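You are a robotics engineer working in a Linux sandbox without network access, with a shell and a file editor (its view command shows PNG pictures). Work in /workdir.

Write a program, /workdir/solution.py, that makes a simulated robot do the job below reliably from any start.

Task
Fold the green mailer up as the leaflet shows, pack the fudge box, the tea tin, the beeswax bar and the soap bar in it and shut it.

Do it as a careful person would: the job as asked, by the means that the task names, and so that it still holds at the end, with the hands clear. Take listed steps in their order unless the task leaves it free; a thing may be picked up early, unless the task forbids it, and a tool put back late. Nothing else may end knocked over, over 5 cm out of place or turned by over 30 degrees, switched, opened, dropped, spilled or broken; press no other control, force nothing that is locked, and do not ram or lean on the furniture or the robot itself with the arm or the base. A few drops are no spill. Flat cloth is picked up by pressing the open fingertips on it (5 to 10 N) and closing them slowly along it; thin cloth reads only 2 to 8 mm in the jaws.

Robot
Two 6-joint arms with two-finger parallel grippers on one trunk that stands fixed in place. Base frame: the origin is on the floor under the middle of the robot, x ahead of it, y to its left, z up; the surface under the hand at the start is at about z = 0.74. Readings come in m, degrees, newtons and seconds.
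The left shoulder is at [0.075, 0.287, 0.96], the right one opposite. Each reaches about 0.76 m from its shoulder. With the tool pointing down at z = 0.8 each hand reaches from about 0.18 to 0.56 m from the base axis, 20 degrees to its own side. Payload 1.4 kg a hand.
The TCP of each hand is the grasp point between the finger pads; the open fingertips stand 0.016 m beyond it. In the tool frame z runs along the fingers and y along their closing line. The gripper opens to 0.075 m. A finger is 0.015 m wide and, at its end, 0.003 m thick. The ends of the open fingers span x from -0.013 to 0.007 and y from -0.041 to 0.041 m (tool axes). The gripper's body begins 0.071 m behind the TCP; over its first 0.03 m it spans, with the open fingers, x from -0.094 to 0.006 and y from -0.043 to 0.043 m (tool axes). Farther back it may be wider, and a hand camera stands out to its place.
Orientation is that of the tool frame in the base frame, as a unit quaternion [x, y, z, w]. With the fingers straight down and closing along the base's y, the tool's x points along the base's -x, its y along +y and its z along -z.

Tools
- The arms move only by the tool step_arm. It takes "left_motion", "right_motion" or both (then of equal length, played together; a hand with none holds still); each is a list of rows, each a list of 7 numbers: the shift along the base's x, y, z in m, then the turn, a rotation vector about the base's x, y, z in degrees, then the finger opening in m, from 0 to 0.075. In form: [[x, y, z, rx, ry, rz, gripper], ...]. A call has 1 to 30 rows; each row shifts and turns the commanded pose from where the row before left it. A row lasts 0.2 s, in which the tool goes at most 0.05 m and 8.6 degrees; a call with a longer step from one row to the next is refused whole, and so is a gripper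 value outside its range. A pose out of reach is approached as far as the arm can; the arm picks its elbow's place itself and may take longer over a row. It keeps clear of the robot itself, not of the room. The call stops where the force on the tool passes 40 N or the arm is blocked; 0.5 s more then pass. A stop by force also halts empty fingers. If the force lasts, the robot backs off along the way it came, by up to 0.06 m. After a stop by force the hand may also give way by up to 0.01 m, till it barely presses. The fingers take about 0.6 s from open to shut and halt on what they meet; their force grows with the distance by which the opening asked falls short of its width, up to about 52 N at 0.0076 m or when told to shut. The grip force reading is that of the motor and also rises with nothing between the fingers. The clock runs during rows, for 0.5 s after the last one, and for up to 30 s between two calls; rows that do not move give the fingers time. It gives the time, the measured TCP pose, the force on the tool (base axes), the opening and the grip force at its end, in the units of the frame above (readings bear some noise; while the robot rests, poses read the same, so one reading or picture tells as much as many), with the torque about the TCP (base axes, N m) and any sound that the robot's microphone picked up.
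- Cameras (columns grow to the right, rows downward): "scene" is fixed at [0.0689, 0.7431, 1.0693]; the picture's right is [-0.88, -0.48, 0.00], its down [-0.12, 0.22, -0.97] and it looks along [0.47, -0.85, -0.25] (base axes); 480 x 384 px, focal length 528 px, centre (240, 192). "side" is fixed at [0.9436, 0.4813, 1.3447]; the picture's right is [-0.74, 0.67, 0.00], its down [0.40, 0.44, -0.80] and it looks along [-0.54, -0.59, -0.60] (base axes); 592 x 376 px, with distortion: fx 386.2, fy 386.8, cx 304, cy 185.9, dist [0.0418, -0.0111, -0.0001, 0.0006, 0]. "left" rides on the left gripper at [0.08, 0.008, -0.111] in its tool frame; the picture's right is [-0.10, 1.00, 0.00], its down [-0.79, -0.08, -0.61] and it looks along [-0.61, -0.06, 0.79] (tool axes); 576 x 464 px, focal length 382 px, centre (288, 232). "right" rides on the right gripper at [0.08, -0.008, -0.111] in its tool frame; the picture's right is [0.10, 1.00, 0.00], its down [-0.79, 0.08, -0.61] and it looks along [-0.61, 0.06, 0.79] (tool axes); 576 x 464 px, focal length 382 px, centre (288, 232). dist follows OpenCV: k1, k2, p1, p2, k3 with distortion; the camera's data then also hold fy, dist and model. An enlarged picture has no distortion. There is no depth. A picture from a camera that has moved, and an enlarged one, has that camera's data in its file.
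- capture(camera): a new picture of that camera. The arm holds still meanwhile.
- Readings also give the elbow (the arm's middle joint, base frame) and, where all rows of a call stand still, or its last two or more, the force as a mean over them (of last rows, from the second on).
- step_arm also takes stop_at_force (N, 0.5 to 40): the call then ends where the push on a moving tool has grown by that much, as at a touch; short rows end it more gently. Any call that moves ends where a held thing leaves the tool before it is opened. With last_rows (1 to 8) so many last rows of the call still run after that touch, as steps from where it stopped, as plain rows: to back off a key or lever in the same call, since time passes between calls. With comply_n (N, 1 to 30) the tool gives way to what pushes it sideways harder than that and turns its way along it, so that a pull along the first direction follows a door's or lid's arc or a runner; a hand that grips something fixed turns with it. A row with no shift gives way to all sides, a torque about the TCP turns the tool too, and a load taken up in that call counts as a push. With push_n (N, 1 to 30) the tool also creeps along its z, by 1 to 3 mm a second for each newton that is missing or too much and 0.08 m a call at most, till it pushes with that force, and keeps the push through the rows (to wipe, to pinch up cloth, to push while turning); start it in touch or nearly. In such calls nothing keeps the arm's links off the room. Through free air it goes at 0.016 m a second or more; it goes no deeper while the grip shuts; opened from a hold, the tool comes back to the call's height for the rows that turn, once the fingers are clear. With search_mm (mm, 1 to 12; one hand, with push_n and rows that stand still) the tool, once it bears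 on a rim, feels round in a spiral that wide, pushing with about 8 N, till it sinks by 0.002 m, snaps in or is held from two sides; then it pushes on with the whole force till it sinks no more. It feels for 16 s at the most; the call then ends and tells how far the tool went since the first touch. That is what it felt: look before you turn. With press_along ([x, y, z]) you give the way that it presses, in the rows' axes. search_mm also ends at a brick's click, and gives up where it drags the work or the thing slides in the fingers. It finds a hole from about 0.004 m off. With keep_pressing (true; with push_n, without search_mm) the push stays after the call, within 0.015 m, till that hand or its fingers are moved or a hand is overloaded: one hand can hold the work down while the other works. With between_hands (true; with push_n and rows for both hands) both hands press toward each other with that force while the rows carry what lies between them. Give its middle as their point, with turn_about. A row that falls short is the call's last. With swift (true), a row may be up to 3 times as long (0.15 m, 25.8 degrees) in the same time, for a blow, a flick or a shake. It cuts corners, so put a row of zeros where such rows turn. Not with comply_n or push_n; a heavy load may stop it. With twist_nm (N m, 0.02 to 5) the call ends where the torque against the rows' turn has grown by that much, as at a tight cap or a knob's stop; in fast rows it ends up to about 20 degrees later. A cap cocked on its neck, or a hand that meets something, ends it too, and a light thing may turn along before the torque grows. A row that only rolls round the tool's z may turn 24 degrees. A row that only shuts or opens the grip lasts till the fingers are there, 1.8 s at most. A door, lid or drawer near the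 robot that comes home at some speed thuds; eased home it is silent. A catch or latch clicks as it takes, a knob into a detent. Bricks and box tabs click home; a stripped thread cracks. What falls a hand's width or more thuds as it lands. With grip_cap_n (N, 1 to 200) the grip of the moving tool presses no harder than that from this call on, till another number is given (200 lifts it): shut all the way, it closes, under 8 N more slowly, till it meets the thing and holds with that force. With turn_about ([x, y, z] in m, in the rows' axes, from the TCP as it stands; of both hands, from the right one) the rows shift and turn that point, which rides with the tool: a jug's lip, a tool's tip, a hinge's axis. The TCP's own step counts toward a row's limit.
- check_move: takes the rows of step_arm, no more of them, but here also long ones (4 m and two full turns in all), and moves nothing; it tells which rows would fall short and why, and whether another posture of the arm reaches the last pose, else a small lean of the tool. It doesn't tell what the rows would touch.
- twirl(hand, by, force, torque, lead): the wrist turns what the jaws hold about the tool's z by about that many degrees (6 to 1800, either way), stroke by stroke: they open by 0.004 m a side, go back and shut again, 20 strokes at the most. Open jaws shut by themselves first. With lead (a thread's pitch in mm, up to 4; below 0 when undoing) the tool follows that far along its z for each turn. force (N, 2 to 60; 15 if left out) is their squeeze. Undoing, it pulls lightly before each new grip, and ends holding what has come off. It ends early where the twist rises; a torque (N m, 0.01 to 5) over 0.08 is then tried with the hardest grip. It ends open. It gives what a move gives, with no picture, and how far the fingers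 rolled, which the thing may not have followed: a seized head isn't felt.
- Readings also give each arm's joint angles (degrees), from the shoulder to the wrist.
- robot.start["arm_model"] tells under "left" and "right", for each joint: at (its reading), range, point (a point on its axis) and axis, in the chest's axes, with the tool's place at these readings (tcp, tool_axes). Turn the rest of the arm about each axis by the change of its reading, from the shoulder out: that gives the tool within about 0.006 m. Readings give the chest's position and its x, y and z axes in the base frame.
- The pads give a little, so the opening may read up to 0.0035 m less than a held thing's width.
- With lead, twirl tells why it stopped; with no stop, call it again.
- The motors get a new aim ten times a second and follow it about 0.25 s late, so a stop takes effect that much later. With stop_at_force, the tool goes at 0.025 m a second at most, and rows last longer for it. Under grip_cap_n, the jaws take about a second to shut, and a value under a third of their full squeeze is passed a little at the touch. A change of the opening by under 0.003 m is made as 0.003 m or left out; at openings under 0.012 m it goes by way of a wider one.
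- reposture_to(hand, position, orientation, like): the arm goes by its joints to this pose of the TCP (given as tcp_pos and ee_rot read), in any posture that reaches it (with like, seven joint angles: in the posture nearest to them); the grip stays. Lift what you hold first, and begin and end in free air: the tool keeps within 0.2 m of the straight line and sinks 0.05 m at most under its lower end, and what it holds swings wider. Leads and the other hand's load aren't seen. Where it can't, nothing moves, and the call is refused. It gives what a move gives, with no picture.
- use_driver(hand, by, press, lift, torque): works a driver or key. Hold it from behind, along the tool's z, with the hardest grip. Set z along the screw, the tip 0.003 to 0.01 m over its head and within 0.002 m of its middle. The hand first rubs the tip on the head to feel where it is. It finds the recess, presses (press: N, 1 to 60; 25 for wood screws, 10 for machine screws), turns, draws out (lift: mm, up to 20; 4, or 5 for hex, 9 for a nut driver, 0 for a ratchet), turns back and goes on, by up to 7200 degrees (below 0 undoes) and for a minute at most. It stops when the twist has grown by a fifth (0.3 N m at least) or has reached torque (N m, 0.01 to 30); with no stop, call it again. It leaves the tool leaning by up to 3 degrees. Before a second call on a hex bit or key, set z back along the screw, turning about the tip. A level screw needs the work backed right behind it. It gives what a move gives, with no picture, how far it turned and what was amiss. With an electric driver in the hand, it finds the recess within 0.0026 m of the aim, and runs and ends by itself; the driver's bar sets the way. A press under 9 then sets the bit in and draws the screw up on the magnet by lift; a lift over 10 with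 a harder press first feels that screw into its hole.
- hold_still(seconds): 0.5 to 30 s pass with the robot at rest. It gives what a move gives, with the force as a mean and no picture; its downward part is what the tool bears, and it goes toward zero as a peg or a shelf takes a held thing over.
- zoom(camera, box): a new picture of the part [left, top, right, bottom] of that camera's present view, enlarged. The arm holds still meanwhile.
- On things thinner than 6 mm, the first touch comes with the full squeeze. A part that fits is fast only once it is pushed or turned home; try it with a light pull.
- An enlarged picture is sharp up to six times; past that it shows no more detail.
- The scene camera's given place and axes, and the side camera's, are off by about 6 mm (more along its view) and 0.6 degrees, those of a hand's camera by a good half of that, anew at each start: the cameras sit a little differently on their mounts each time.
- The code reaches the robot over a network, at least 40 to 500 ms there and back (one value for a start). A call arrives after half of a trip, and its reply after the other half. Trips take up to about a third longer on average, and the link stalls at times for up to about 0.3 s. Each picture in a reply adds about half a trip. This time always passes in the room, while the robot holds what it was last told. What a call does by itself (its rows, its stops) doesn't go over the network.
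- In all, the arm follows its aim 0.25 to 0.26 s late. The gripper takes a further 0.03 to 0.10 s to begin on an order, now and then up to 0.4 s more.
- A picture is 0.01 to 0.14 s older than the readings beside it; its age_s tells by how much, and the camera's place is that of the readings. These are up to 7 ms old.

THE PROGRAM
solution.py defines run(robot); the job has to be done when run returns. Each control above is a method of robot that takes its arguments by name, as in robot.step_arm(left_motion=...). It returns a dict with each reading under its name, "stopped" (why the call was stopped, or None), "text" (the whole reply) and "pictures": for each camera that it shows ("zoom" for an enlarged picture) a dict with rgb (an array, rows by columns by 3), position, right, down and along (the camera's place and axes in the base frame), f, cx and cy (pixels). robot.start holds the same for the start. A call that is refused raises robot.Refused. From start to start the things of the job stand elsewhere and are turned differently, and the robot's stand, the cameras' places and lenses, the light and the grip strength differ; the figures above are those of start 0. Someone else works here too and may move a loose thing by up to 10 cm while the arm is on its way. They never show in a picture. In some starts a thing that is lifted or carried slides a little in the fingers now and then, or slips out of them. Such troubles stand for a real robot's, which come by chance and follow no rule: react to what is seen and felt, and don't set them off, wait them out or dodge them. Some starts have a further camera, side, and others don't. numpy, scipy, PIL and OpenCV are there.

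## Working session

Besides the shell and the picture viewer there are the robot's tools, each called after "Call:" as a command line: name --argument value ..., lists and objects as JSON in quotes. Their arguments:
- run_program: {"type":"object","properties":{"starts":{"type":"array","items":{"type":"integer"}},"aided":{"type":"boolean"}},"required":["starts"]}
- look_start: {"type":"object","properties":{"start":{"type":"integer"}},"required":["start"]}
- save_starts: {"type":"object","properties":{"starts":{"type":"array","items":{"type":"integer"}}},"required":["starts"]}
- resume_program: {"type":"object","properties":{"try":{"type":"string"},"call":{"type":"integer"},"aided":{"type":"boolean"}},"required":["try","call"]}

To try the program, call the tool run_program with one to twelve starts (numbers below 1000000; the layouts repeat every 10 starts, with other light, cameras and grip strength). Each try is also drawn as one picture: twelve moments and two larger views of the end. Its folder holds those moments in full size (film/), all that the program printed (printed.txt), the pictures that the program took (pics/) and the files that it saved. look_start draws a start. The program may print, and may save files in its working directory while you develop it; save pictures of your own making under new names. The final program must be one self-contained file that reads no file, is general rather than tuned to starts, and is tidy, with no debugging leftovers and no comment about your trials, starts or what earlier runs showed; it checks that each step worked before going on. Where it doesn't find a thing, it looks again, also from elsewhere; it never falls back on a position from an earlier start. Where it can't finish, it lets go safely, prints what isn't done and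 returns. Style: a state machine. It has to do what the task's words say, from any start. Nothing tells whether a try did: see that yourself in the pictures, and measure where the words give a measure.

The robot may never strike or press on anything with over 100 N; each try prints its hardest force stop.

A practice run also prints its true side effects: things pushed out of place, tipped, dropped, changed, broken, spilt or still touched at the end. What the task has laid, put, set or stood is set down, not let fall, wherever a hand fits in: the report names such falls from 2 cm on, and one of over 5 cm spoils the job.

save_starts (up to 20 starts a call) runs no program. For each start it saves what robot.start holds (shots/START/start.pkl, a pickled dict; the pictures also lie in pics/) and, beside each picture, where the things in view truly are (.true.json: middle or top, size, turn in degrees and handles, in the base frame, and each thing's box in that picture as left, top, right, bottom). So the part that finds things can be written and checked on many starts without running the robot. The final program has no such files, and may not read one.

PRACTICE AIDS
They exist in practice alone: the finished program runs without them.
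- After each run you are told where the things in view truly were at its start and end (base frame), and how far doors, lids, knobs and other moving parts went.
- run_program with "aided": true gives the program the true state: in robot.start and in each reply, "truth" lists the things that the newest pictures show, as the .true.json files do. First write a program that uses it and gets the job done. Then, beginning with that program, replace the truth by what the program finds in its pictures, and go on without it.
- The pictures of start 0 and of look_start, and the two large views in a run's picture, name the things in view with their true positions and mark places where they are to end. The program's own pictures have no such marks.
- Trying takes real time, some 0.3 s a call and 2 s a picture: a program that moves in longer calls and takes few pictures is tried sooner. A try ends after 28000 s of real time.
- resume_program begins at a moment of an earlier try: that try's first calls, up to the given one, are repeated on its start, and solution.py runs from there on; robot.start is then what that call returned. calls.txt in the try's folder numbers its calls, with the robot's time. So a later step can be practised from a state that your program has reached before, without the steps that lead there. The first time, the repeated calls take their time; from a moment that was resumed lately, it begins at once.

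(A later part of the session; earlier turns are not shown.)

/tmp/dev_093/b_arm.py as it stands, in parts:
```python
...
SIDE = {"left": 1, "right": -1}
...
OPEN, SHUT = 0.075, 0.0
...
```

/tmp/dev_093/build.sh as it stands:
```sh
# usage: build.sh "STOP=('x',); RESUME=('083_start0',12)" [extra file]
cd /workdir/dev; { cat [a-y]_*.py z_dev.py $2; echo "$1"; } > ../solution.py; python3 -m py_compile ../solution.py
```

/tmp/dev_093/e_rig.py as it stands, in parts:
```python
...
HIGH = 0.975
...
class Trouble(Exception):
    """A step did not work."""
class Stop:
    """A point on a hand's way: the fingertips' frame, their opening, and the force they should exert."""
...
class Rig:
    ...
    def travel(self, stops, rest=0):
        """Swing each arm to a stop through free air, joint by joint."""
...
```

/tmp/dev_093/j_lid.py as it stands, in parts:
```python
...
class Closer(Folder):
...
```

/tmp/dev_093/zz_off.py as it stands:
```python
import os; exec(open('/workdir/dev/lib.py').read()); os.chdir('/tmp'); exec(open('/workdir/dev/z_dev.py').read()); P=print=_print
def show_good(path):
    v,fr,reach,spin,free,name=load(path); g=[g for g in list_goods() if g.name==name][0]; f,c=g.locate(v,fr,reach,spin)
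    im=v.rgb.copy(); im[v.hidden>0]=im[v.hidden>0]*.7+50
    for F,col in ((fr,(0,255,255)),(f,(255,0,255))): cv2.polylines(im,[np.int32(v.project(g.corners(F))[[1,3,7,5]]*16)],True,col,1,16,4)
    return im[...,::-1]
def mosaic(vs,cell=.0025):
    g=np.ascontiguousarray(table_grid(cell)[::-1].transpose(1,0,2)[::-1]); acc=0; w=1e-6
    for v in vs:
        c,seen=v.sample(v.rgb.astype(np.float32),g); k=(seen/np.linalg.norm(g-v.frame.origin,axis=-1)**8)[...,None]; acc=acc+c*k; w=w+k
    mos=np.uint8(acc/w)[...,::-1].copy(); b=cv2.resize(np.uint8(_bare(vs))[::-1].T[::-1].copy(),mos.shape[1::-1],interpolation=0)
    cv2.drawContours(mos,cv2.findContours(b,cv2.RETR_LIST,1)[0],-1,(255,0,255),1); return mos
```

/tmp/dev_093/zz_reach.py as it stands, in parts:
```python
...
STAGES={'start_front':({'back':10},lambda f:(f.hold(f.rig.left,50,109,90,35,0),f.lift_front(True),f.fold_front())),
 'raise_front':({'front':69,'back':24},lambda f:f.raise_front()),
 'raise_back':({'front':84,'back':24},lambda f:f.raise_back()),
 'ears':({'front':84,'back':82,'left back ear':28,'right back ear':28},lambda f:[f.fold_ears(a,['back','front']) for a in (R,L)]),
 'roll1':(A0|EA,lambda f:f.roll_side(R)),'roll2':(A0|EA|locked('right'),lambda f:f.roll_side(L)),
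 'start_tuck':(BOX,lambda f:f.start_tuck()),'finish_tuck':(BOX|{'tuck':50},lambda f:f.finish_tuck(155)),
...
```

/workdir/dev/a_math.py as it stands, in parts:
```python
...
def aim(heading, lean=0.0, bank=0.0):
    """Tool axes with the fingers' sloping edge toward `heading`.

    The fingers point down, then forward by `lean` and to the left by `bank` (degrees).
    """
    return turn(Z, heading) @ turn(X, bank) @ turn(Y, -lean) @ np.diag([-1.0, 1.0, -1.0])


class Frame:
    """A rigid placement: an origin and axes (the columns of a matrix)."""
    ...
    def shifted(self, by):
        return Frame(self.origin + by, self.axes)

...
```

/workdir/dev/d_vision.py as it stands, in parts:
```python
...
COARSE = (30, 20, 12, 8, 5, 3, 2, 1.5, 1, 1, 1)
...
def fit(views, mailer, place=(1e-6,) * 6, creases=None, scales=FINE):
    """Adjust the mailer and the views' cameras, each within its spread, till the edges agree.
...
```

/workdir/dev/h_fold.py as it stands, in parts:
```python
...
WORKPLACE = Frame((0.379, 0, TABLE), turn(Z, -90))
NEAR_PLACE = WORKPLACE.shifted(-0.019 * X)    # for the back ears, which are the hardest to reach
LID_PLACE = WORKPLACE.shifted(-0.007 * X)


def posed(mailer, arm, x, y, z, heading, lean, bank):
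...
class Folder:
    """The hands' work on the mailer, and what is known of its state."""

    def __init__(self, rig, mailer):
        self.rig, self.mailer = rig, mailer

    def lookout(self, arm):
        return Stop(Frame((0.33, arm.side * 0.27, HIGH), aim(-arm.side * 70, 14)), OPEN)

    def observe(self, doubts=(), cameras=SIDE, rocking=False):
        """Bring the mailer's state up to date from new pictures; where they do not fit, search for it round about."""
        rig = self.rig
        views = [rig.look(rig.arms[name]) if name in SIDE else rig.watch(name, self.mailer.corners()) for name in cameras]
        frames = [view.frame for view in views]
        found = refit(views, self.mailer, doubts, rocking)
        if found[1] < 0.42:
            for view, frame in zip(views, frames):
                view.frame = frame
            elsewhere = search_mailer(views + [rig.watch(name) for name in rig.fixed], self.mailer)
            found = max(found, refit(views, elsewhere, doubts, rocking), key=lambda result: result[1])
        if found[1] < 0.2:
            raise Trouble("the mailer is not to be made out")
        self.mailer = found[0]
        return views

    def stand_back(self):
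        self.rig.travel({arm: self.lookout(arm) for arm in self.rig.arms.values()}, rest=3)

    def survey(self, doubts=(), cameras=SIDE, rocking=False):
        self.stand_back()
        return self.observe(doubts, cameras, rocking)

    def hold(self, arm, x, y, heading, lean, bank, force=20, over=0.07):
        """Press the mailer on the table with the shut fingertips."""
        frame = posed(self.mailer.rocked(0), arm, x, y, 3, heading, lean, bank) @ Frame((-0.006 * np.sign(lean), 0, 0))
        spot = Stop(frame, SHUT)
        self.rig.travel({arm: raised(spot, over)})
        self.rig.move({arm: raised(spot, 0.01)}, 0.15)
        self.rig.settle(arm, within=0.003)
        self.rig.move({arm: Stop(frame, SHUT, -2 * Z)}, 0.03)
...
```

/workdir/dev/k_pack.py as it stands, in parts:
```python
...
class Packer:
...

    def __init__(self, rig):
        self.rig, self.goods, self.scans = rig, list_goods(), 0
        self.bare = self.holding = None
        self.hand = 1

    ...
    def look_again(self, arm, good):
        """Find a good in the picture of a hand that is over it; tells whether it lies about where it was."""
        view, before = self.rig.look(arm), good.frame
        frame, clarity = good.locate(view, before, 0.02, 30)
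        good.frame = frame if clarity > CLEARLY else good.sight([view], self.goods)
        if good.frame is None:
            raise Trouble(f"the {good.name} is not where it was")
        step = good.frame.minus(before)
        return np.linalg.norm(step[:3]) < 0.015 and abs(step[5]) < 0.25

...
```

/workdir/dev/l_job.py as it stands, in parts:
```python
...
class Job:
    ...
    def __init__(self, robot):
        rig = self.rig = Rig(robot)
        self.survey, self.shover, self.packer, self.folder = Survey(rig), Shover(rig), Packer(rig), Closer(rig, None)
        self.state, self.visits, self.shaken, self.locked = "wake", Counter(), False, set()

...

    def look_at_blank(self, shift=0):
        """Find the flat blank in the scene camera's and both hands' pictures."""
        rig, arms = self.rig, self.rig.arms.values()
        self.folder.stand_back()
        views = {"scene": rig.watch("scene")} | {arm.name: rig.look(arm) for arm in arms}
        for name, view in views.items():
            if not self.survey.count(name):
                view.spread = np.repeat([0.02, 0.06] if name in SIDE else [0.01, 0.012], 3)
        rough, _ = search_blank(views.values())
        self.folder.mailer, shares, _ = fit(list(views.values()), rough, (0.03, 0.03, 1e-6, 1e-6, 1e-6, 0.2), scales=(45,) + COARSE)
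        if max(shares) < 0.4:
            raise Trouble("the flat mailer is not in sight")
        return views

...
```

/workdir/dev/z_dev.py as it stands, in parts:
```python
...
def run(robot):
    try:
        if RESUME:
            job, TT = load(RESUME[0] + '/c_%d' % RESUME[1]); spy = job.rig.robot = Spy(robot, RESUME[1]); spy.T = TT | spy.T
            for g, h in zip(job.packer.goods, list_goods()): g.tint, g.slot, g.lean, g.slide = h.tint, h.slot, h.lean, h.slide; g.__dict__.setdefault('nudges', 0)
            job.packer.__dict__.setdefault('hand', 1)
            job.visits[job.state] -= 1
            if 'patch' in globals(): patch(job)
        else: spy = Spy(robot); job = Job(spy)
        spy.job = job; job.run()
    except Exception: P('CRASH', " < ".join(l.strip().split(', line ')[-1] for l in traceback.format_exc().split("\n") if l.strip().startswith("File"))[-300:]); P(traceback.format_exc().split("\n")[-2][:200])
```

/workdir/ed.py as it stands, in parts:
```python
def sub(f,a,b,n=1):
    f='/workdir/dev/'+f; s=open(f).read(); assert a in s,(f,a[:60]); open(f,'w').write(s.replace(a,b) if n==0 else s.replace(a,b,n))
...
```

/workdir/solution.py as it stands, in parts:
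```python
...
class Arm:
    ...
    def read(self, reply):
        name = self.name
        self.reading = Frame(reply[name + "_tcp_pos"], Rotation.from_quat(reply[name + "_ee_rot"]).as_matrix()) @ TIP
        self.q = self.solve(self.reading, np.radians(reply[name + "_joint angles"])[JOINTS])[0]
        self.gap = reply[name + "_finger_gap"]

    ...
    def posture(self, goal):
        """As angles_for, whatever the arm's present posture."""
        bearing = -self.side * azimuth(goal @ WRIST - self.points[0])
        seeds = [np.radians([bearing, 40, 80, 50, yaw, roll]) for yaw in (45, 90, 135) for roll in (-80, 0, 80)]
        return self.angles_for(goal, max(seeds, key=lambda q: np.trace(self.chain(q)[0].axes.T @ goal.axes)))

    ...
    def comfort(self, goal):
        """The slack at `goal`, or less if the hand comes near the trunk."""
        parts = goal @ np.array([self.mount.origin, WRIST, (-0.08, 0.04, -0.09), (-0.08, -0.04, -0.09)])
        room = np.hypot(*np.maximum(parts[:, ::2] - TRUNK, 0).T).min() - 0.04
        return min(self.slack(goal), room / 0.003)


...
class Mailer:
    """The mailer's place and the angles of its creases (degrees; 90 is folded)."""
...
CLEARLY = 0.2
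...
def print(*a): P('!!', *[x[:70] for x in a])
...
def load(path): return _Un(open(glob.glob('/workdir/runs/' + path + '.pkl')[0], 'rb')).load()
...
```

```bash
cd /workdir; cat > /tmp/e.py <<'EOF'
from ed import *
sub('k_pack.py', "frame if clarity > CLEARLY else good.sight", "frame if clarity > 0.6 * CLEARLY else good.sight")
sub('h_fold.py', '''    def lookout(self, arm):
        return Stop(Frame((0.33, arm.side * 0.27, HIGH), aim(-arm.side * 70, 14)), OPEN)

''', '')
sub('h_fold.py', '''    def stand_back(self):
        self.rig.travel({arm: self.lookout(arm) for arm in self.rig.arms.values()}, rest=3)

    def survey(self, doubts=(), cameras=SIDE, rocking=False):
        self.stand_back()
''', '''    def stand_back(self):
        """Take both hands to their lookouts, which lie a little elsewhere after each look in vain."""
        x, y, heading = LOOKOUTS[self.vain_looks % len(LOOKOUTS)]
        self.rig.travel({arm: Stop(Frame((x, arm.side * y, HIGH), aim(-arm.side * heading, 14)), OPEN)
                         for arm in self.rig.arms.values()}, rest=3)

    def confirm_sight(self, seen):
        self.vain_looks = 0 if seen else self.vain_looks + 1
        if not seen:
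            raise Trouble("the mailer is not to be made out")

    def survey(self, doubts=(), cameras=SIDE, rocking=False):
        self.stand_back()
''')
sub('h_fold.py', '''        if found[1] < 0.2:
            raise Trouble("the mailer is not to be made out")
''', '''        self.confirm_sight(found[1] > 0.2)
''')
sub('h_fold.py', '''    def __init__(self, rig, mailer):
        self.rig, self.mailer = rig, mailer
''', '''    def __init__(self, rig):
        self.rig, self.mailer, self.vain_looks = rig, None, 0
''')
sub('h_fold.py', '''LID_PLACE = WORKPLACE.shifted(-0.007 * X)
''', '''LID_PLACE = WORKPLACE.shifted(-0.007 * X)
LOOKOUTS = [(0.33, 0.27, 70), (0.36, 0.3, 55), (0.31, 0.24, 45)]    # x, y and heading
''')
sub('l_job.py', "Closer(rig, None)", "Closer(rig)")
sub('l_job.py', "def look_at_blank(self, shift=0):", "def look_at_blank(self):")
sub('l_job.py', '''        self.folder.mailer, shares, _ = fit(list(views.values()), rough, (0.03, 0.03, 1e-6, 1e-6, 1e-6, 0.2), scales=(45,) + COARSE)
        if max(shares) < 0.4:
            raise Trouble("the flat mailer is not in sight")
''', '''        mailer, shares, _ = fit(list(views.values()), rough, (0.03, 0.03, 1e-6, 1e-6, 1e-6, 0.2), scales=(45,) + COARSE)
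        self.folder.confirm_sight(max(shares) > 0.4)
        self.folder.mailer = mailer
''')
sub('z_dev.py', "job.packer.__dict__.setdefault('hand', 1)", "job.packer.__dict__.setdefault('hand', 1); job.folder.__dict__.setdefault('vain_looks', 0)")
EOF
python3 /tmp/e.py; grep -n "lookout\|Folder(\|Closer(" dev/*.py; sed -n 118,440p dev/h_fold.py; cat dev/build.sh
```

```text
dev/h_fold.py:90:        """Take both hands to their lookouts, which lie a little elsewhere after each look in vain."""
dev/h_fold.py:192:        rig.move({rig.left: self.lookout(rig.left)}, 0.25)
dev/h_fold.py:303:        self.rig.travel({arm: self.lookout(arm)})
dev/j_lid.py:5:class Closer(Folder):
dev/l_job.py:18:        self.survey, self.shover, self.packer, self.folder = Survey(rig), Shover(rig), Packer(rig), Closer(rig)
dev/zz_dry.py:6:        s.arms={'left':L,'right':R}; s.left,s.right=L,R; s.at={a:Folder.lookout(None,a) for a in (L,R)}; s.clicks=0; s.cards=True
dev/zz_dry.py:32:    rig=Dry(); f=Closer(rig,m); rig.folder=f; f.observe=lambda *a,**k:1.0; return rig,f
dev/zz_reach.py:31:    rig=Rec(); f=Closer(rig,Mailer(WORKPLACE,STAGES[stage][0])); f.observe=lambda *a,**k:1; f.survey=lambda *a,**k:1; STAGES[stage][1](f); return rig.log
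    def lift_front(self, under):
        """Swing the floor up by the front edge, which then stays in the air.

        With `under` the finger tries to get below the edge, as it can where that is raised or juts over the table.
        """
        rig, arm, mailer, start = self.rig, self.rig.right, self.mailer.rocked(0), max(self.mailer.tilt, 0)
        hinge, along, bias = mailer.frame @ vec(0.062, BACK_Y, 0), mailer.frame.axes[:, 0], np.zeros(3)

        def edge(angle, off=0.0, inward=0.0, lift=0.0, down=0.0):
            flap = mailer.rocked(angle).bent({"front": max(0.4 * min(angle, 15), mailer.angles["front"])}).flap("front")
            point = flap @ vec(0.062, WALL + off, -CARD / 2)
            radial = unit(point - hinge)
            axes = mailer.flap("front", 0).axes @ turn(X, -14 if under else min(1.2 * angle, 14) - 3.5) @ aim(180)
            force = -inward * (radial + 0.3 * along) + lift * np.cross(radial, along) - down * Z
            return Stop(by_finger(Frame(point + bias + 0.007 * under * axes[:, 2], axes), -1, OPEN), OPEN, force)

        rig.move({arm: [raised(edge(start, 0.008), height) for height in (0.05, 0.014)]}, 0.15, rest=3)
        rig.settle(arm, within=0.002)
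        if under:
            rig.move({arm: edge(start, 0.008)}, 0.04, rest=2)
            under = arm.tip.origin[2] < arm.goal.origin[2] + 0.003
        if under:
            rig.move({arm: [edge(start), edge(start, 0, 5)]}, 0.06)
        else:
            start = 0
            rig.move({arm: edge(0, 0.006, down=2)}, 0.03)
            bias = (arm.tip.origin - arm.goal.origin) * Z
            rig.move({arm: [edge(0, -0.002, down=1.5), edge(0, 0, 5, down=2), edge(0, 0, 5, down=15), edge(0, 0, 8, down=15)]}, 0.06)
        inward = 6 if under else 8
        rig.move({arm: [edge(angle, 0, inward, 2.4 * min(1, angle / 14)) for angle in np.linspace(start, 36, 8)]}, 0.1)
        rig.move({arm: [edge(30, 0, inward, 1.2), edge(25, 0, inward, 1.2), edge(19, 0, 5), edge(18), edge(18, 0.012)]}, 0.08)
        self.mailer = mailer.rocked(10).bent({"back": 10})

    def beside_front(self, height):
        """The open hand, slanted for pinching the front wall, with its lower finger just beyond the edge."""
        mailer = self.mailer.rocked(0)
        axes = pinching(mailer, self.rig.right, 70, 65, 0, 33, OPEN).frame.axes
        return Stop(by_finger(Frame(mailer.frame @ vec(0.065, FRONT_Y - WALL - 0.011, height), axes), 1, OPEN), OPEN)

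    def start_front(self):
        """Hold the back wall down, get the front edge off the table and fold the front wall as far as one hand can."""
        rig, place = self.rig, self.mailer.rocked(0).frame
        self.hold(rig.left, 50, 109, 90, 35, 0)
        for under in (True, True, False, True, None):
            rig.move({rig.right: self.beside_front(0.07)}, 0.2, rest=3)
            self.observe((), ("right", "scene"), rocking=True)
            if np.linalg.norm(self.mailer.rocked(0).frame.origin - place.origin) > 0.03:
                raise Trouble("the blank has moved")
            if (self.mailer.flap("front") @ vec(0, WALL, 0))[2] > TABLE + 0.025:
                return self.fold_front()
            if under is not None:
                self.lift_front(under)
        raise Trouble("the front edge does not come up")

    def fold_front(self, lift=62, most=130):
        """Pinch the front wall, crease the back wall by swinging the floor up, then overfold the front wall."""
        rig, arm = self.rig, self.rig.right
        mailer = self.mailer.rocked(0)

        def pinch(angle, out, grip, moment=0.0, down=0.0):
            return pinching(mailer, arm, angle, 65, out, 33, grip, moment, down)

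        def lifted(tilt, angle=45, most=0):
            state, moment = mailer.rocked(tilt), resistance("front", angle, 62)
            force = state.frame.axes @ vec(0, 3 * (not most), (resistance("back", tilt, most) - moment) / (2 * BACK_Y))
            return loaded(pinching(state, arm, angle, 65, 30, 33, SHUT).frame, SHUT, force, [(state.flap("front"), moment)])

        rig.move({arm: [self.beside_front(0.04), self.beside_front(0.012)]}, 0.1)
        rig.settle(arm, within=0.002)
        rig.move({arm: [pinch(62, 30, 0.06), pinch(62, 30, 0.025)]}, 0.08)
        rig.move({arm: pinch(62, 30, SHUT, 0.35, 5)}, 0.08, rest=3)
        rig.move({arm: [lifted(20, 55), lifted(35, 48), lifted(48), lifted(lift)]}, 0.1, rest=2)
        rig.move({arm: [lifted(45, most=lift), lifted(springback(lift), most=lift)]}, 0.1)
        self.let_go(rig.left)
        rig.move({rig.left: self.lookout(rig.left)}, 0.25)
        rig.move({arm: [lifted(12, 52, lift), pinch(62, 30, SHUT, 0.35, 5)]}, 0.1)
        rig.move({arm: [pinch(angle, 30, SHUT, min(0.8, angle / 120), min(16, angle / 6)) for angle in np.linspace(70, most, 6)]}, 0.1, rest=2)
        rest = most - 46
        rig.move({arm: [pinch(rest + 25, 30, SHUT, 0.45, 12), pinch(rest + 10, 30, SHUT, 0.2, 7), pinch(rest, 30, SHUT, 0, 2)]}, 0.1)
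        rig.move({arm: pinch(rest, 30, 0.04)}, 0.1, rest=3)
        rig.move({arm: [pinch(rest, 90, 0.04), raised(pinch(rest, 90, 0.04), 0.06)]}, 0.15, rest=0)
        self.mailer = mailer.bent({"front": rest, "back": springback(lift) - 7})

    def take_front_ears(self):
        rig, mailer, spots = self.rig, self.mailer, {}
        for arm in rig.arms.values():
            frame, ear = ear_pinch(mailer, arm, "front", OPEN).frame, mailer.flap(arm.name + " front ear")
            spots[arm] = Stop(frame.shifted(ear.axes[:, 2] * (ear.axes[:, 2] @ (ear.origin - frame.origin))), 0.05)
        rig.pinch(spots)
        rig.move({arm: ear_pinch(mailer, arm, "front", SHUT) for arm in spots}, 0.05)

    def take_back_ears(self):
        """Squeeze the two ears by their edges so that they bend up, then pinch them."""
        rig, mailer, arms = self.rig, self.mailer, self.rig.arms.values()
        bias = {arm: np.zeros(3) for arm in arms}

        def scoop(arm, bend, off=0.0, force=0.0, gap=0.06, down=0.0):
            name, pinch = arm.name + " back ear", ear_pinch(mailer, arm, "back", gap)
            inward, axes = pinch.mailer.flap(name).axes[:, 2], pinch.frame.axes
            low, edge = (mailer.flap(name, angle) @ vec(0.04, 0.061 + off, -CARD / 2) for angle in (0, bend))
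            depth = min((low[2] - TABLE - 0.002) / -axes[2, 2], 0.02)
            stop = Stop(Frame(edge + gap / 2 * inward + depth * axes[:, 2] + bias[arm], axes), gap,
                        -force * mailer.flap(name, 0).axes[:, 1] - down * Z)
            stop.mailer = mailer.bent({name: bend})
            return stop

        rig.travel({arm: Stop(scoop(arm, 0, 0.02).frame.shifted(vec(-0.04, 0, 0.05)), 0.06) for arm in arms})
        rig.move({arm: raised(scoop(arm, 0, 0.012), 0.012) for arm in arms}, 0.1, rest=2)
        rig.settle(*arms, within=0.002)
        rig.move({arm: [scoop(arm, 0, 0.01), scoop(arm, 0, 0.01, down=3)] for arm in arms}, 0.04, rest=2)
        bias = {arm: (arm.tip.origin - arm.goal.origin) * Z for arm in arms}
        rig.move({arm: [scoop(arm, 0, 0.01, down=1), scoop(arm, 0, 0, 1, down=1), scoop(arm, 0, 0, 3, down=1)] for arm in arms}, 0.05)
        rig.move({arm: [scoop(arm, bend, 0, 3) for bend in (10, 20, 30)] for arm in arms}, 0.08)
        rig.move({arm: [scoop(arm, bend, 0, 2.5) for bend in (38, 46, 54)] for arm in arms}, 0.06)
        rig.move({arm: scoop(arm, 62, 0, 2, 0.014) for arm in arms}, 0.03)
        rig.move({arm: ear_pinch(mailer, arm, "back", 0.014, down=1) for arm in arms}, 0.04, rest=2)
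        rig.move({arm: ear_pinch(mailer, arm, "back", SHUT) for arm in arms}, 0.05, rest=3)
        rig.check_pinch(*arms)

    def overfold(self, wall, start, most=156):
        """With both ears pinched: fold a wall nearly flat, so that it springs back to upright."""
        rig, mailer, arms = self.rig, self.mailer.rocked(0), self.rig.arms.values()
        before, rest = mailer.angles[wall] / 0.565 + 8, 88 if wall == "front" else 94
        downs = [2, 5, 10, 14, 15] if wall == "front" else [1, 2, 3, 8, 14]

        def pinch(arm, angle, before, rock=0, firm=1.0):
            down = 0 if rock else np.interp(angle, [23, 60, 90, 120, 162], downs) * firm
            stop = ear_pinch(mailer.rocked(rock).bent({wall: angle}), arm, wall, SHUT, resistance(wall, angle, before) / 2, down)
            if wall == "back" and before < 150:
                stop.frame = stop.frame.shifted(np.interp(angle, [60, 80, 105, 125], [0, 0.012, 0.012, 0]) * Z)
            return stop

        for way in (*start, [(0, 105), (0, 120)], [(0, 135), (0, 145)], [(0, most)]):
            rig.move({arm: [pinch(arm, angle, before, rock) for rock, angle in way] for arm in arms}, 0.1, rest=2)
            mailer = Mailer(NEAR_PLACE, mailer.angles) if wall == "back" else mailer
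        rig.move({arm: [pinch(arm, angle, 164) for angle in (148, 135, 120, 105)] + [pinch(arm, rest, 164, firm=0.3)] for arm in arms}, 0.1, rest=2)
        mailer = Mailer(WORKPLACE if wall == "back" else NEAR_PLACE, mailer.angles)
        rig.move({arm: pinch(arm, rest, 164, firm=0.05) for arm in arms}, 0.05, rest=2)
        self.mailer = mailer.bent({wall: 88})
        if wall == "back":
            rig.move({arm: [ear_pinch(mailer.bent({wall: 78}), arm, wall, SHUT, bend=bend) for bend in (10, 35, 60, 30)] for arm in arms}, 0.12)
            self.mailer = mailer.bent({wall: 84, "left back ear": 28, "right back ear": 28})
        self.drop_ears()

    def drop_ears(self):
        spots = {arm: Stop(arm.goal, 0.03) for arm in self.rig.arms.values()}
        self.rig.move(spots, 0.05, rest=3)
        self.rig.move({arm: [withdrawn(spot, 0.045), raised(withdrawn(spot, 0.05), 0.04)] for arm, spot in spots.items()}, 0.1, rest=0)

    def raise_front(self):
        self.take_front_ears()
        self.overfold("front", [[(max(-self.mailer.tilt, 0) / 2, 75), (0, 82), (0, 92)]])

    def raise_back(self):
        self.take_back_ears()
        self.overfold("back", [[(0, 35), (0, 50)], [(0, 60), (0, 70)], [(0, 81), (0, 92)]])

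    def fold_ear(self, arm, wall, most=145):
        """Push an ear round with the shut fingertips, so far that it stays turned in."""
        rig, mailer, name = self.rig, self.mailer.rocked(0), f"{arm.name} {wall} ear"
        angles, attitudes = EAR_PUSHES[wall]

        def push(angle, off=0.0, before=0):
            flap, attitude = mailer.flap(name, angle), [np.interp(angle, angles, v) for v in zip(*attitudes)]
            frame = Frame(flap @ vec(0.026, 0.047, -0.006 - off), posed(mailer, arm, 0, 0, 0, *attitude).axes)
            stop = Stop(frame, SHUT, (off == 0) * 0.4 * resistance("ear", angle, before) / 0.047 * flap.axes[:, 2])
            stop.mailer = mailer.bent({name: angle})
            return stop

        now, rest = mailer.angles[name], springback(most)
        rig.travel({arm: raised(withdrawn(push(now, 0.015), 0.06), 0.03)})
        rig.move({arm: withdrawn(push(now, 0.012), 0.04)}, 0.15, rest=2)
        rig.settle(arm, within=0.003)
        rig.move({arm: push(now, 0.008)}, 0.08)
        for part in np.linspace(now, most, 9).reshape(3, 3):
            rig.move({arm: [push(angle, before=now / 0.565 + 8) for angle in part]}, 0.1)
        rig.move({arm: [push(angle, before=most) for angle in np.linspace(most, rest, 5)] + [push(rest - 5, 0.01)]}, 0.1)
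        rig.move({arm: raised(withdrawn(push(rest - 5, 0.012), 0.06), 0.05)}, 0.15, rest=0)
        self.mailer = mailer.bent({name: rest})

    def fold_ears(self, arm, walls):
        other = self.rig.other(arm)
        self.hold(other, 38, 8, 90, 25, -10, 18, 0.1)
        for wall in walls:
            self.fold_ear(arm, wall)
        self.rig.travel({arm: self.lookout(arm)})
        self.let_go(other, 0.1)

    def curled(self, arm, outer, roll):
        """The mailer with an outer wall at an angle, and its inner wall rolled over it by another."""
        top = np.interp(roll, [0, 20, 110, 180], [0, 10, 100, 90])
        return self.mailer.rocked(0).bent({arm.name + " outer": outer, arm.name + " top": top, arm.name + " inner": roll - top})

    def rolling(self, arm, outer, roll, reach=45, bank=45.0, off=0.0, force=0.0, tilt=0.0, along=-8, clear=5):
        """One fingertip `reach` along a side flap's inner wall, on its outer face; the other stays `clear` of the outer wall."""
        mailer = self.curled(arm, outer, roll).rocked(tilt)
        flap, axes = mailer.flap(arm.name + " inner"), mailer.flap(arm.name + " outer", 0).axes @ turn(X, -bank)
        tip, push = flap @ vec(along * MM, reach * MM, -CARD / 2 - off * MM), force * flap.axes[:, 2]
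        gap = max(SIDE_X + CARD / 2 + clear * MM - abs((mailer.frame.inverse() @ tip)[0]), 0) / np.cos(np.radians(bank))
        frame = Frame(tip + gap / 2 * axes[:, 1], axes @ aim(0, 24))
        stop = Stop(frame, gap, push, np.cross(tip - frame.origin, push))
        stop.mailer = mailer
        return stop

    def front_pinch(self, arm, grip, angle=85, tilt=0.0, down=0.0):
        stop = pinching(self.mailer.rocked(tilt), arm, angle, 55, 38, 25, grip, 0.012 * down * (angle > 88), down)
        stop.mailer = self.mailer.rocked(tilt).bent({"front": angle})
        return stop

    def raise_side(self, arm, tilt=25):
        """Tilt the mailer by its front wall with the other hand, put a finger under the side flap and swing that up."""
        rig, other = self.rig, self.rig.other(arm)

        def under(reach, off, outer=0, tilt=tilt, along=-25):
            return self.rolling(arm, outer, outer, reach, off=off, tilt=tilt, along=along)

        def held(angle=85, tilt=0.0, down=0.0):
            return self.front_pinch(other, SHUT, angle, tilt, down)

        rig.travel({arm: raised(under(95, 0), 0.06)})
        rig.pinch({other: self.front_pinch(other, 0.04, self.mailer.angles["front"])})
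        rig.move({arm: under(90, 8)}, 0.15, rest=2)
        rig.settle(arm, within=0.003)
        rig.move({other: [held(86, tilt / 2), held(87, tilt)]}, 0.08, rest=2)
        rig.move({arm: [under(75, 28), under(40, 28)]}, 0.08)
        rig.move({other: [held(86, tilt / 2), held(), held(down=10)],
                  arm: [under(39, 22, 6, tilt / 2, -20), under(37, 15, 12, 0, -15), under(37, 12, 14, 0, -15)]}, 0.06, rest=2)
        rig.move({arm: [self.rolling(arm, outer, 16, 35, off=4, force=1.2) for outer in (30, 45)]}, 0.08)
        rig.move({other: [held(88, down=11), held(91, down=12)],
                  arm: [self.rolling(arm, outer, 16, 38, off=4, force=1.2) for outer in (60, 75)]}, 0.08)
        rig.move({arm: self.rolling(arm, 87, 18, 38, off=3, force=1.2)}, 0.08)
        self.mailer = self.mailer.bent({"front": 89})

    def lower_side(self, arm):
        """Let a side flap sink back; it stays off the table."""
        rig = self.rig
        rig.move({arm: [self.rolling(arm, 65, 10, 44, off=4), self.rolling(arm, 45, 5, 44, off=6), self.rolling(arm, 30, 0, 50, off=12),
                        self.rolling(arm, 30, 0, 85, off=15)]}, 0.1, rest=0)
        self.mailer = self.curled(arm, 38, 5)

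    def back_pinch(self, arm, grip, wall=92, ear=90, down=0.0, clear=False):
        mailer = self.mailer.rocked(0).bent({"back": wall, arm.name + " back ear": ear})
        frame = mailer.flap(arm.name + " back ear") @ Frame((0.039, 0.046, 0), turn(X, -90) @ turn(Y, 52) @ aim(0))
        stop = loaded(frame, grip, -down * Z, [(mailer.flap("back"), 0.03)]) if clear else Stop(frame, grip, -down * Z)
        stop.mailer = mailer
        return stop

    def hold_back_wall(self, arm):
        """Pull the back wall upright by an ear, and press that ear on the floor."""
        rig, wall, ear = self.rig, self.mailer.angles["back"], self.mailer.angles[arm.name + " back ear"]
        rig.pinch({arm: self.back_pinch(arm, 0.04, wall, ear)}, rise=0.02)
        rig.move({arm: [self.back_pinch(arm, SHUT, (wall + 90) / 2, (ear + 90) / 2, 1), self.back_pinch(arm, SHUT, down=2),
                        self.back_pinch(arm, SHUT, down=12)]}, 0.08, rest=2)
        self.mailer = self.mailer.bent({"back": 88, arm.name + " back ear": 90})

    def begin_roll(self, arm):
        """Swing the outer wall up against the ears and start the inner wall over it."""
        self.rig.move({arm: [self.rolling(arm, outer, roll, 38, 45, 3, force) for outer, roll, force in
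                             ((50, 10, 0.7), (70, 16, 1), (88, 22, 1.2), (90, 42, 1.4))]}, 0.08)

    def end_roll(self, arm):
        """Roll the inner wall down, squeeze the double wall at its foot, and stroke the tabs into their slots."""
        rig = self.rig
        rig.move({arm: [self.rolling(arm, 90, *pose) for pose in ROLL]}, 0.08)
        clicks = rig.clicks
        for reach, grip, push in ((53, 10, 18), (46, 14, 26), (46, 18, 30)):
            foot = self.rolling(arm, 90, 176, reach, 0).frame
            rig.move({arm: Stop(foot, SHUT)}, rest=4, grip_cap_n=200)
            rig.move({arm: Stop(foot, SHUT)}, rest=2, grip_cap_n=grip)
            rig.move({arm: [Stop(foot.shifted(-0.002 * Z), SHUT, -push * Z)] * 3 + [Stop(foot, SHUT)]})
            if rig.clicks < clicks + 2:
                rig.move({arm: Stop(foot, SHUT)}, rest=3, grip_cap_n=200)
            rig.move({arm: Stop(foot, 0.03)}, rest=2, grip_cap_n=200)
            if rig.clicks >= clicks + 2:
                break
            rig.move({arm: Stop(self.rolling(arm, 90, 176, 46, 0).frame, 0.03)}, rest=2)
        rig.move({arm: withdrawn(Stop(foot, 0.03), 0.075)}, 0.12, rest=0)
        self.mailer = self.curled(arm, 90, 180).bent({f"{arm.name} {wall} ear": 90 for wall in ("front", "back")})
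        return rig.clicks >= clicks + 2

    def release(self, arm):
        """Unload a pinch, open it and draw the hand out."""
        spot = arm.goal
        self.rig.move({arm: Stop(spot, SHUT)}, rest=2)
        self.rig.move({arm: Stop(spot, 0.03)}, rest=3)
        self.rig.move({arm: raised(withdrawn(Stop(spot, 0.03), 0.045), 0.025)}, 0.15, rest=0)

    def square_up(self, place):
        """Slide the mailer to a place by its front wall."""
        arm = self.rig.left if self.mailer.frame.origin[1] + 0.002 * wrap(self.mailer.frame.yaw + 90) > 0 else self.rig.right
        angle = self.mailer.angles["front"]
        self.rig.pinch({arm: self.front_pinch(arm, 0.04, angle)})
        self.mailer = Mailer(place, self.mailer.angles)
        self.rig.move({arm: self.front_pinch(arm, SHUT, angle)}, 0.05, rest=2)
        self.release(arm)

    def roll_side(self, arm):
        """Raise a side's outer wall, roll its inner wall in and lock it; tells whether both tabs clicked."""
        rig, other = self.rig, self.rig.other(arm)
        if self.mailer.angles[other.name + " inner"] > 60:
            self.raise_side(arm)
            rig.move({arm: self.rolling(arm, 90, 42, 38, 45, 3, 1.4), other: self.front_pinch(other, SHUT, 89, down=10)}, 0.08)
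        else:
            if self.mailer.angles[arm.name + " outer"] < 25:
                self.raise_side(arm)
                self.lower_side(arm)
                self.release(other)
                self.survey((arm.name + " outer", "front", "back"))
            self.hold_back_wall(other)
            outer = self.mailer.angles[arm.name + " outer"] - 3
            rig.travel({arm: raised(self.rolling(arm, outer, 0, 85, off=15), 0.03)})
            rig.move({arm: [self.rolling(arm, outer, 0, 80, off=15), self.rolling(arm, outer, 0, 38, off=13)]}, 0.1, rest=2)
            self.begin_roll(arm)
            rig.move({other: self.back_pinch(other, SHUT, 88, down=5, clear=True)}, 0.08)
        locked = self.end_roll(arm)
        if self.mailer.angles[other.name + " inner"] < 60:
            rig.move({other: self.back_pinch(other, SHUT, 88, 78, down=6)}, 0.08)
        self.release(other)
        return locked
# usage: build.sh "STOP=('x',); RESUME=('083_start0',12)" [extra file]
cd /workdir/dev; { cat [a-y]_*.py z_dev.py $2; echo "$1"; } > ../solution.py; python3 -m py_compile ../solution.py
```

```bash
cd /workdir; cat > /tmp/e.py <<'EOF'
from ed import *
sub('h_fold.py', '''    def stand_back(self):
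        """Take both hands to their lookouts, which lie a little elsewhere after each look in vain."""
        x, y, heading = LOOKOUTS[self.vain_looks % len(LOOKOUTS)]
        self.rig.travel({arm: Stop(Frame((x, arm.side * y, HIGH), aim(-arm.side * heading, 14)), OPEN)
                         for arm in self.rig.arms.values()}, rest=3)
''', '''    def lookout(self, arm):
        """Where a hand stands back to look; a little elsewhere after each look in vain."""
        x, y, heading = LOOKOUTS[self.vain_looks % len(LOOKOUTS)]
        return Stop(Frame((x, arm.side * y, HIGH), aim(-arm.side * heading, 14)), OPEN)

    def stand_back(self):
        self.rig.travel({arm: self.lookout(arm) for arm in self.rig.arms.values()}, rest=3)
''')
sub('zz_dry.py', 'Folder.lookout(None,a)', 'Folder(None).lookout(a)')
sub('zz_dry.py', 'f=Closer(rig,m);', 'f=Closer(rig); f.mailer=m;')
sub('zz_reach.py', 'f=Closer(rig,Mailer(WORKPLACE,STAGES[stage][0]));', 'f=Closer(rig); f.mailer=Mailer(WORKPLACE,STAGES[stage][0]);')
EOF
python3 /tmp/e.py; cat > /tmp/b.py <<'EOF'
exec(open('/workdir/dev/zz_off.py').read())
job,TT=load('093_start31/c_448')
for k in range(3):
    job.folder.vain_looks=k
    print([ (round(a.posture(job.folder.lookout(a).frame)[1],4), round(a.comfort(job.folder.lookout(a).frame))) for a in job.rig.arms.values()])
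EOF
python3 /tmp/b.py; cd dev; sh build.sh "TRIES=3"; python3 -m pyflakes ../solution.py 2>/dev/null | head
```

```text
[(np.float64(0.0), 18), (np.float64(0.0), 14)]
[(np.float64(0.0), 20), (np.float64(0.0), 16)]
[(np.float64(0.0), 23), (np.float64(0.0), 20)]
```

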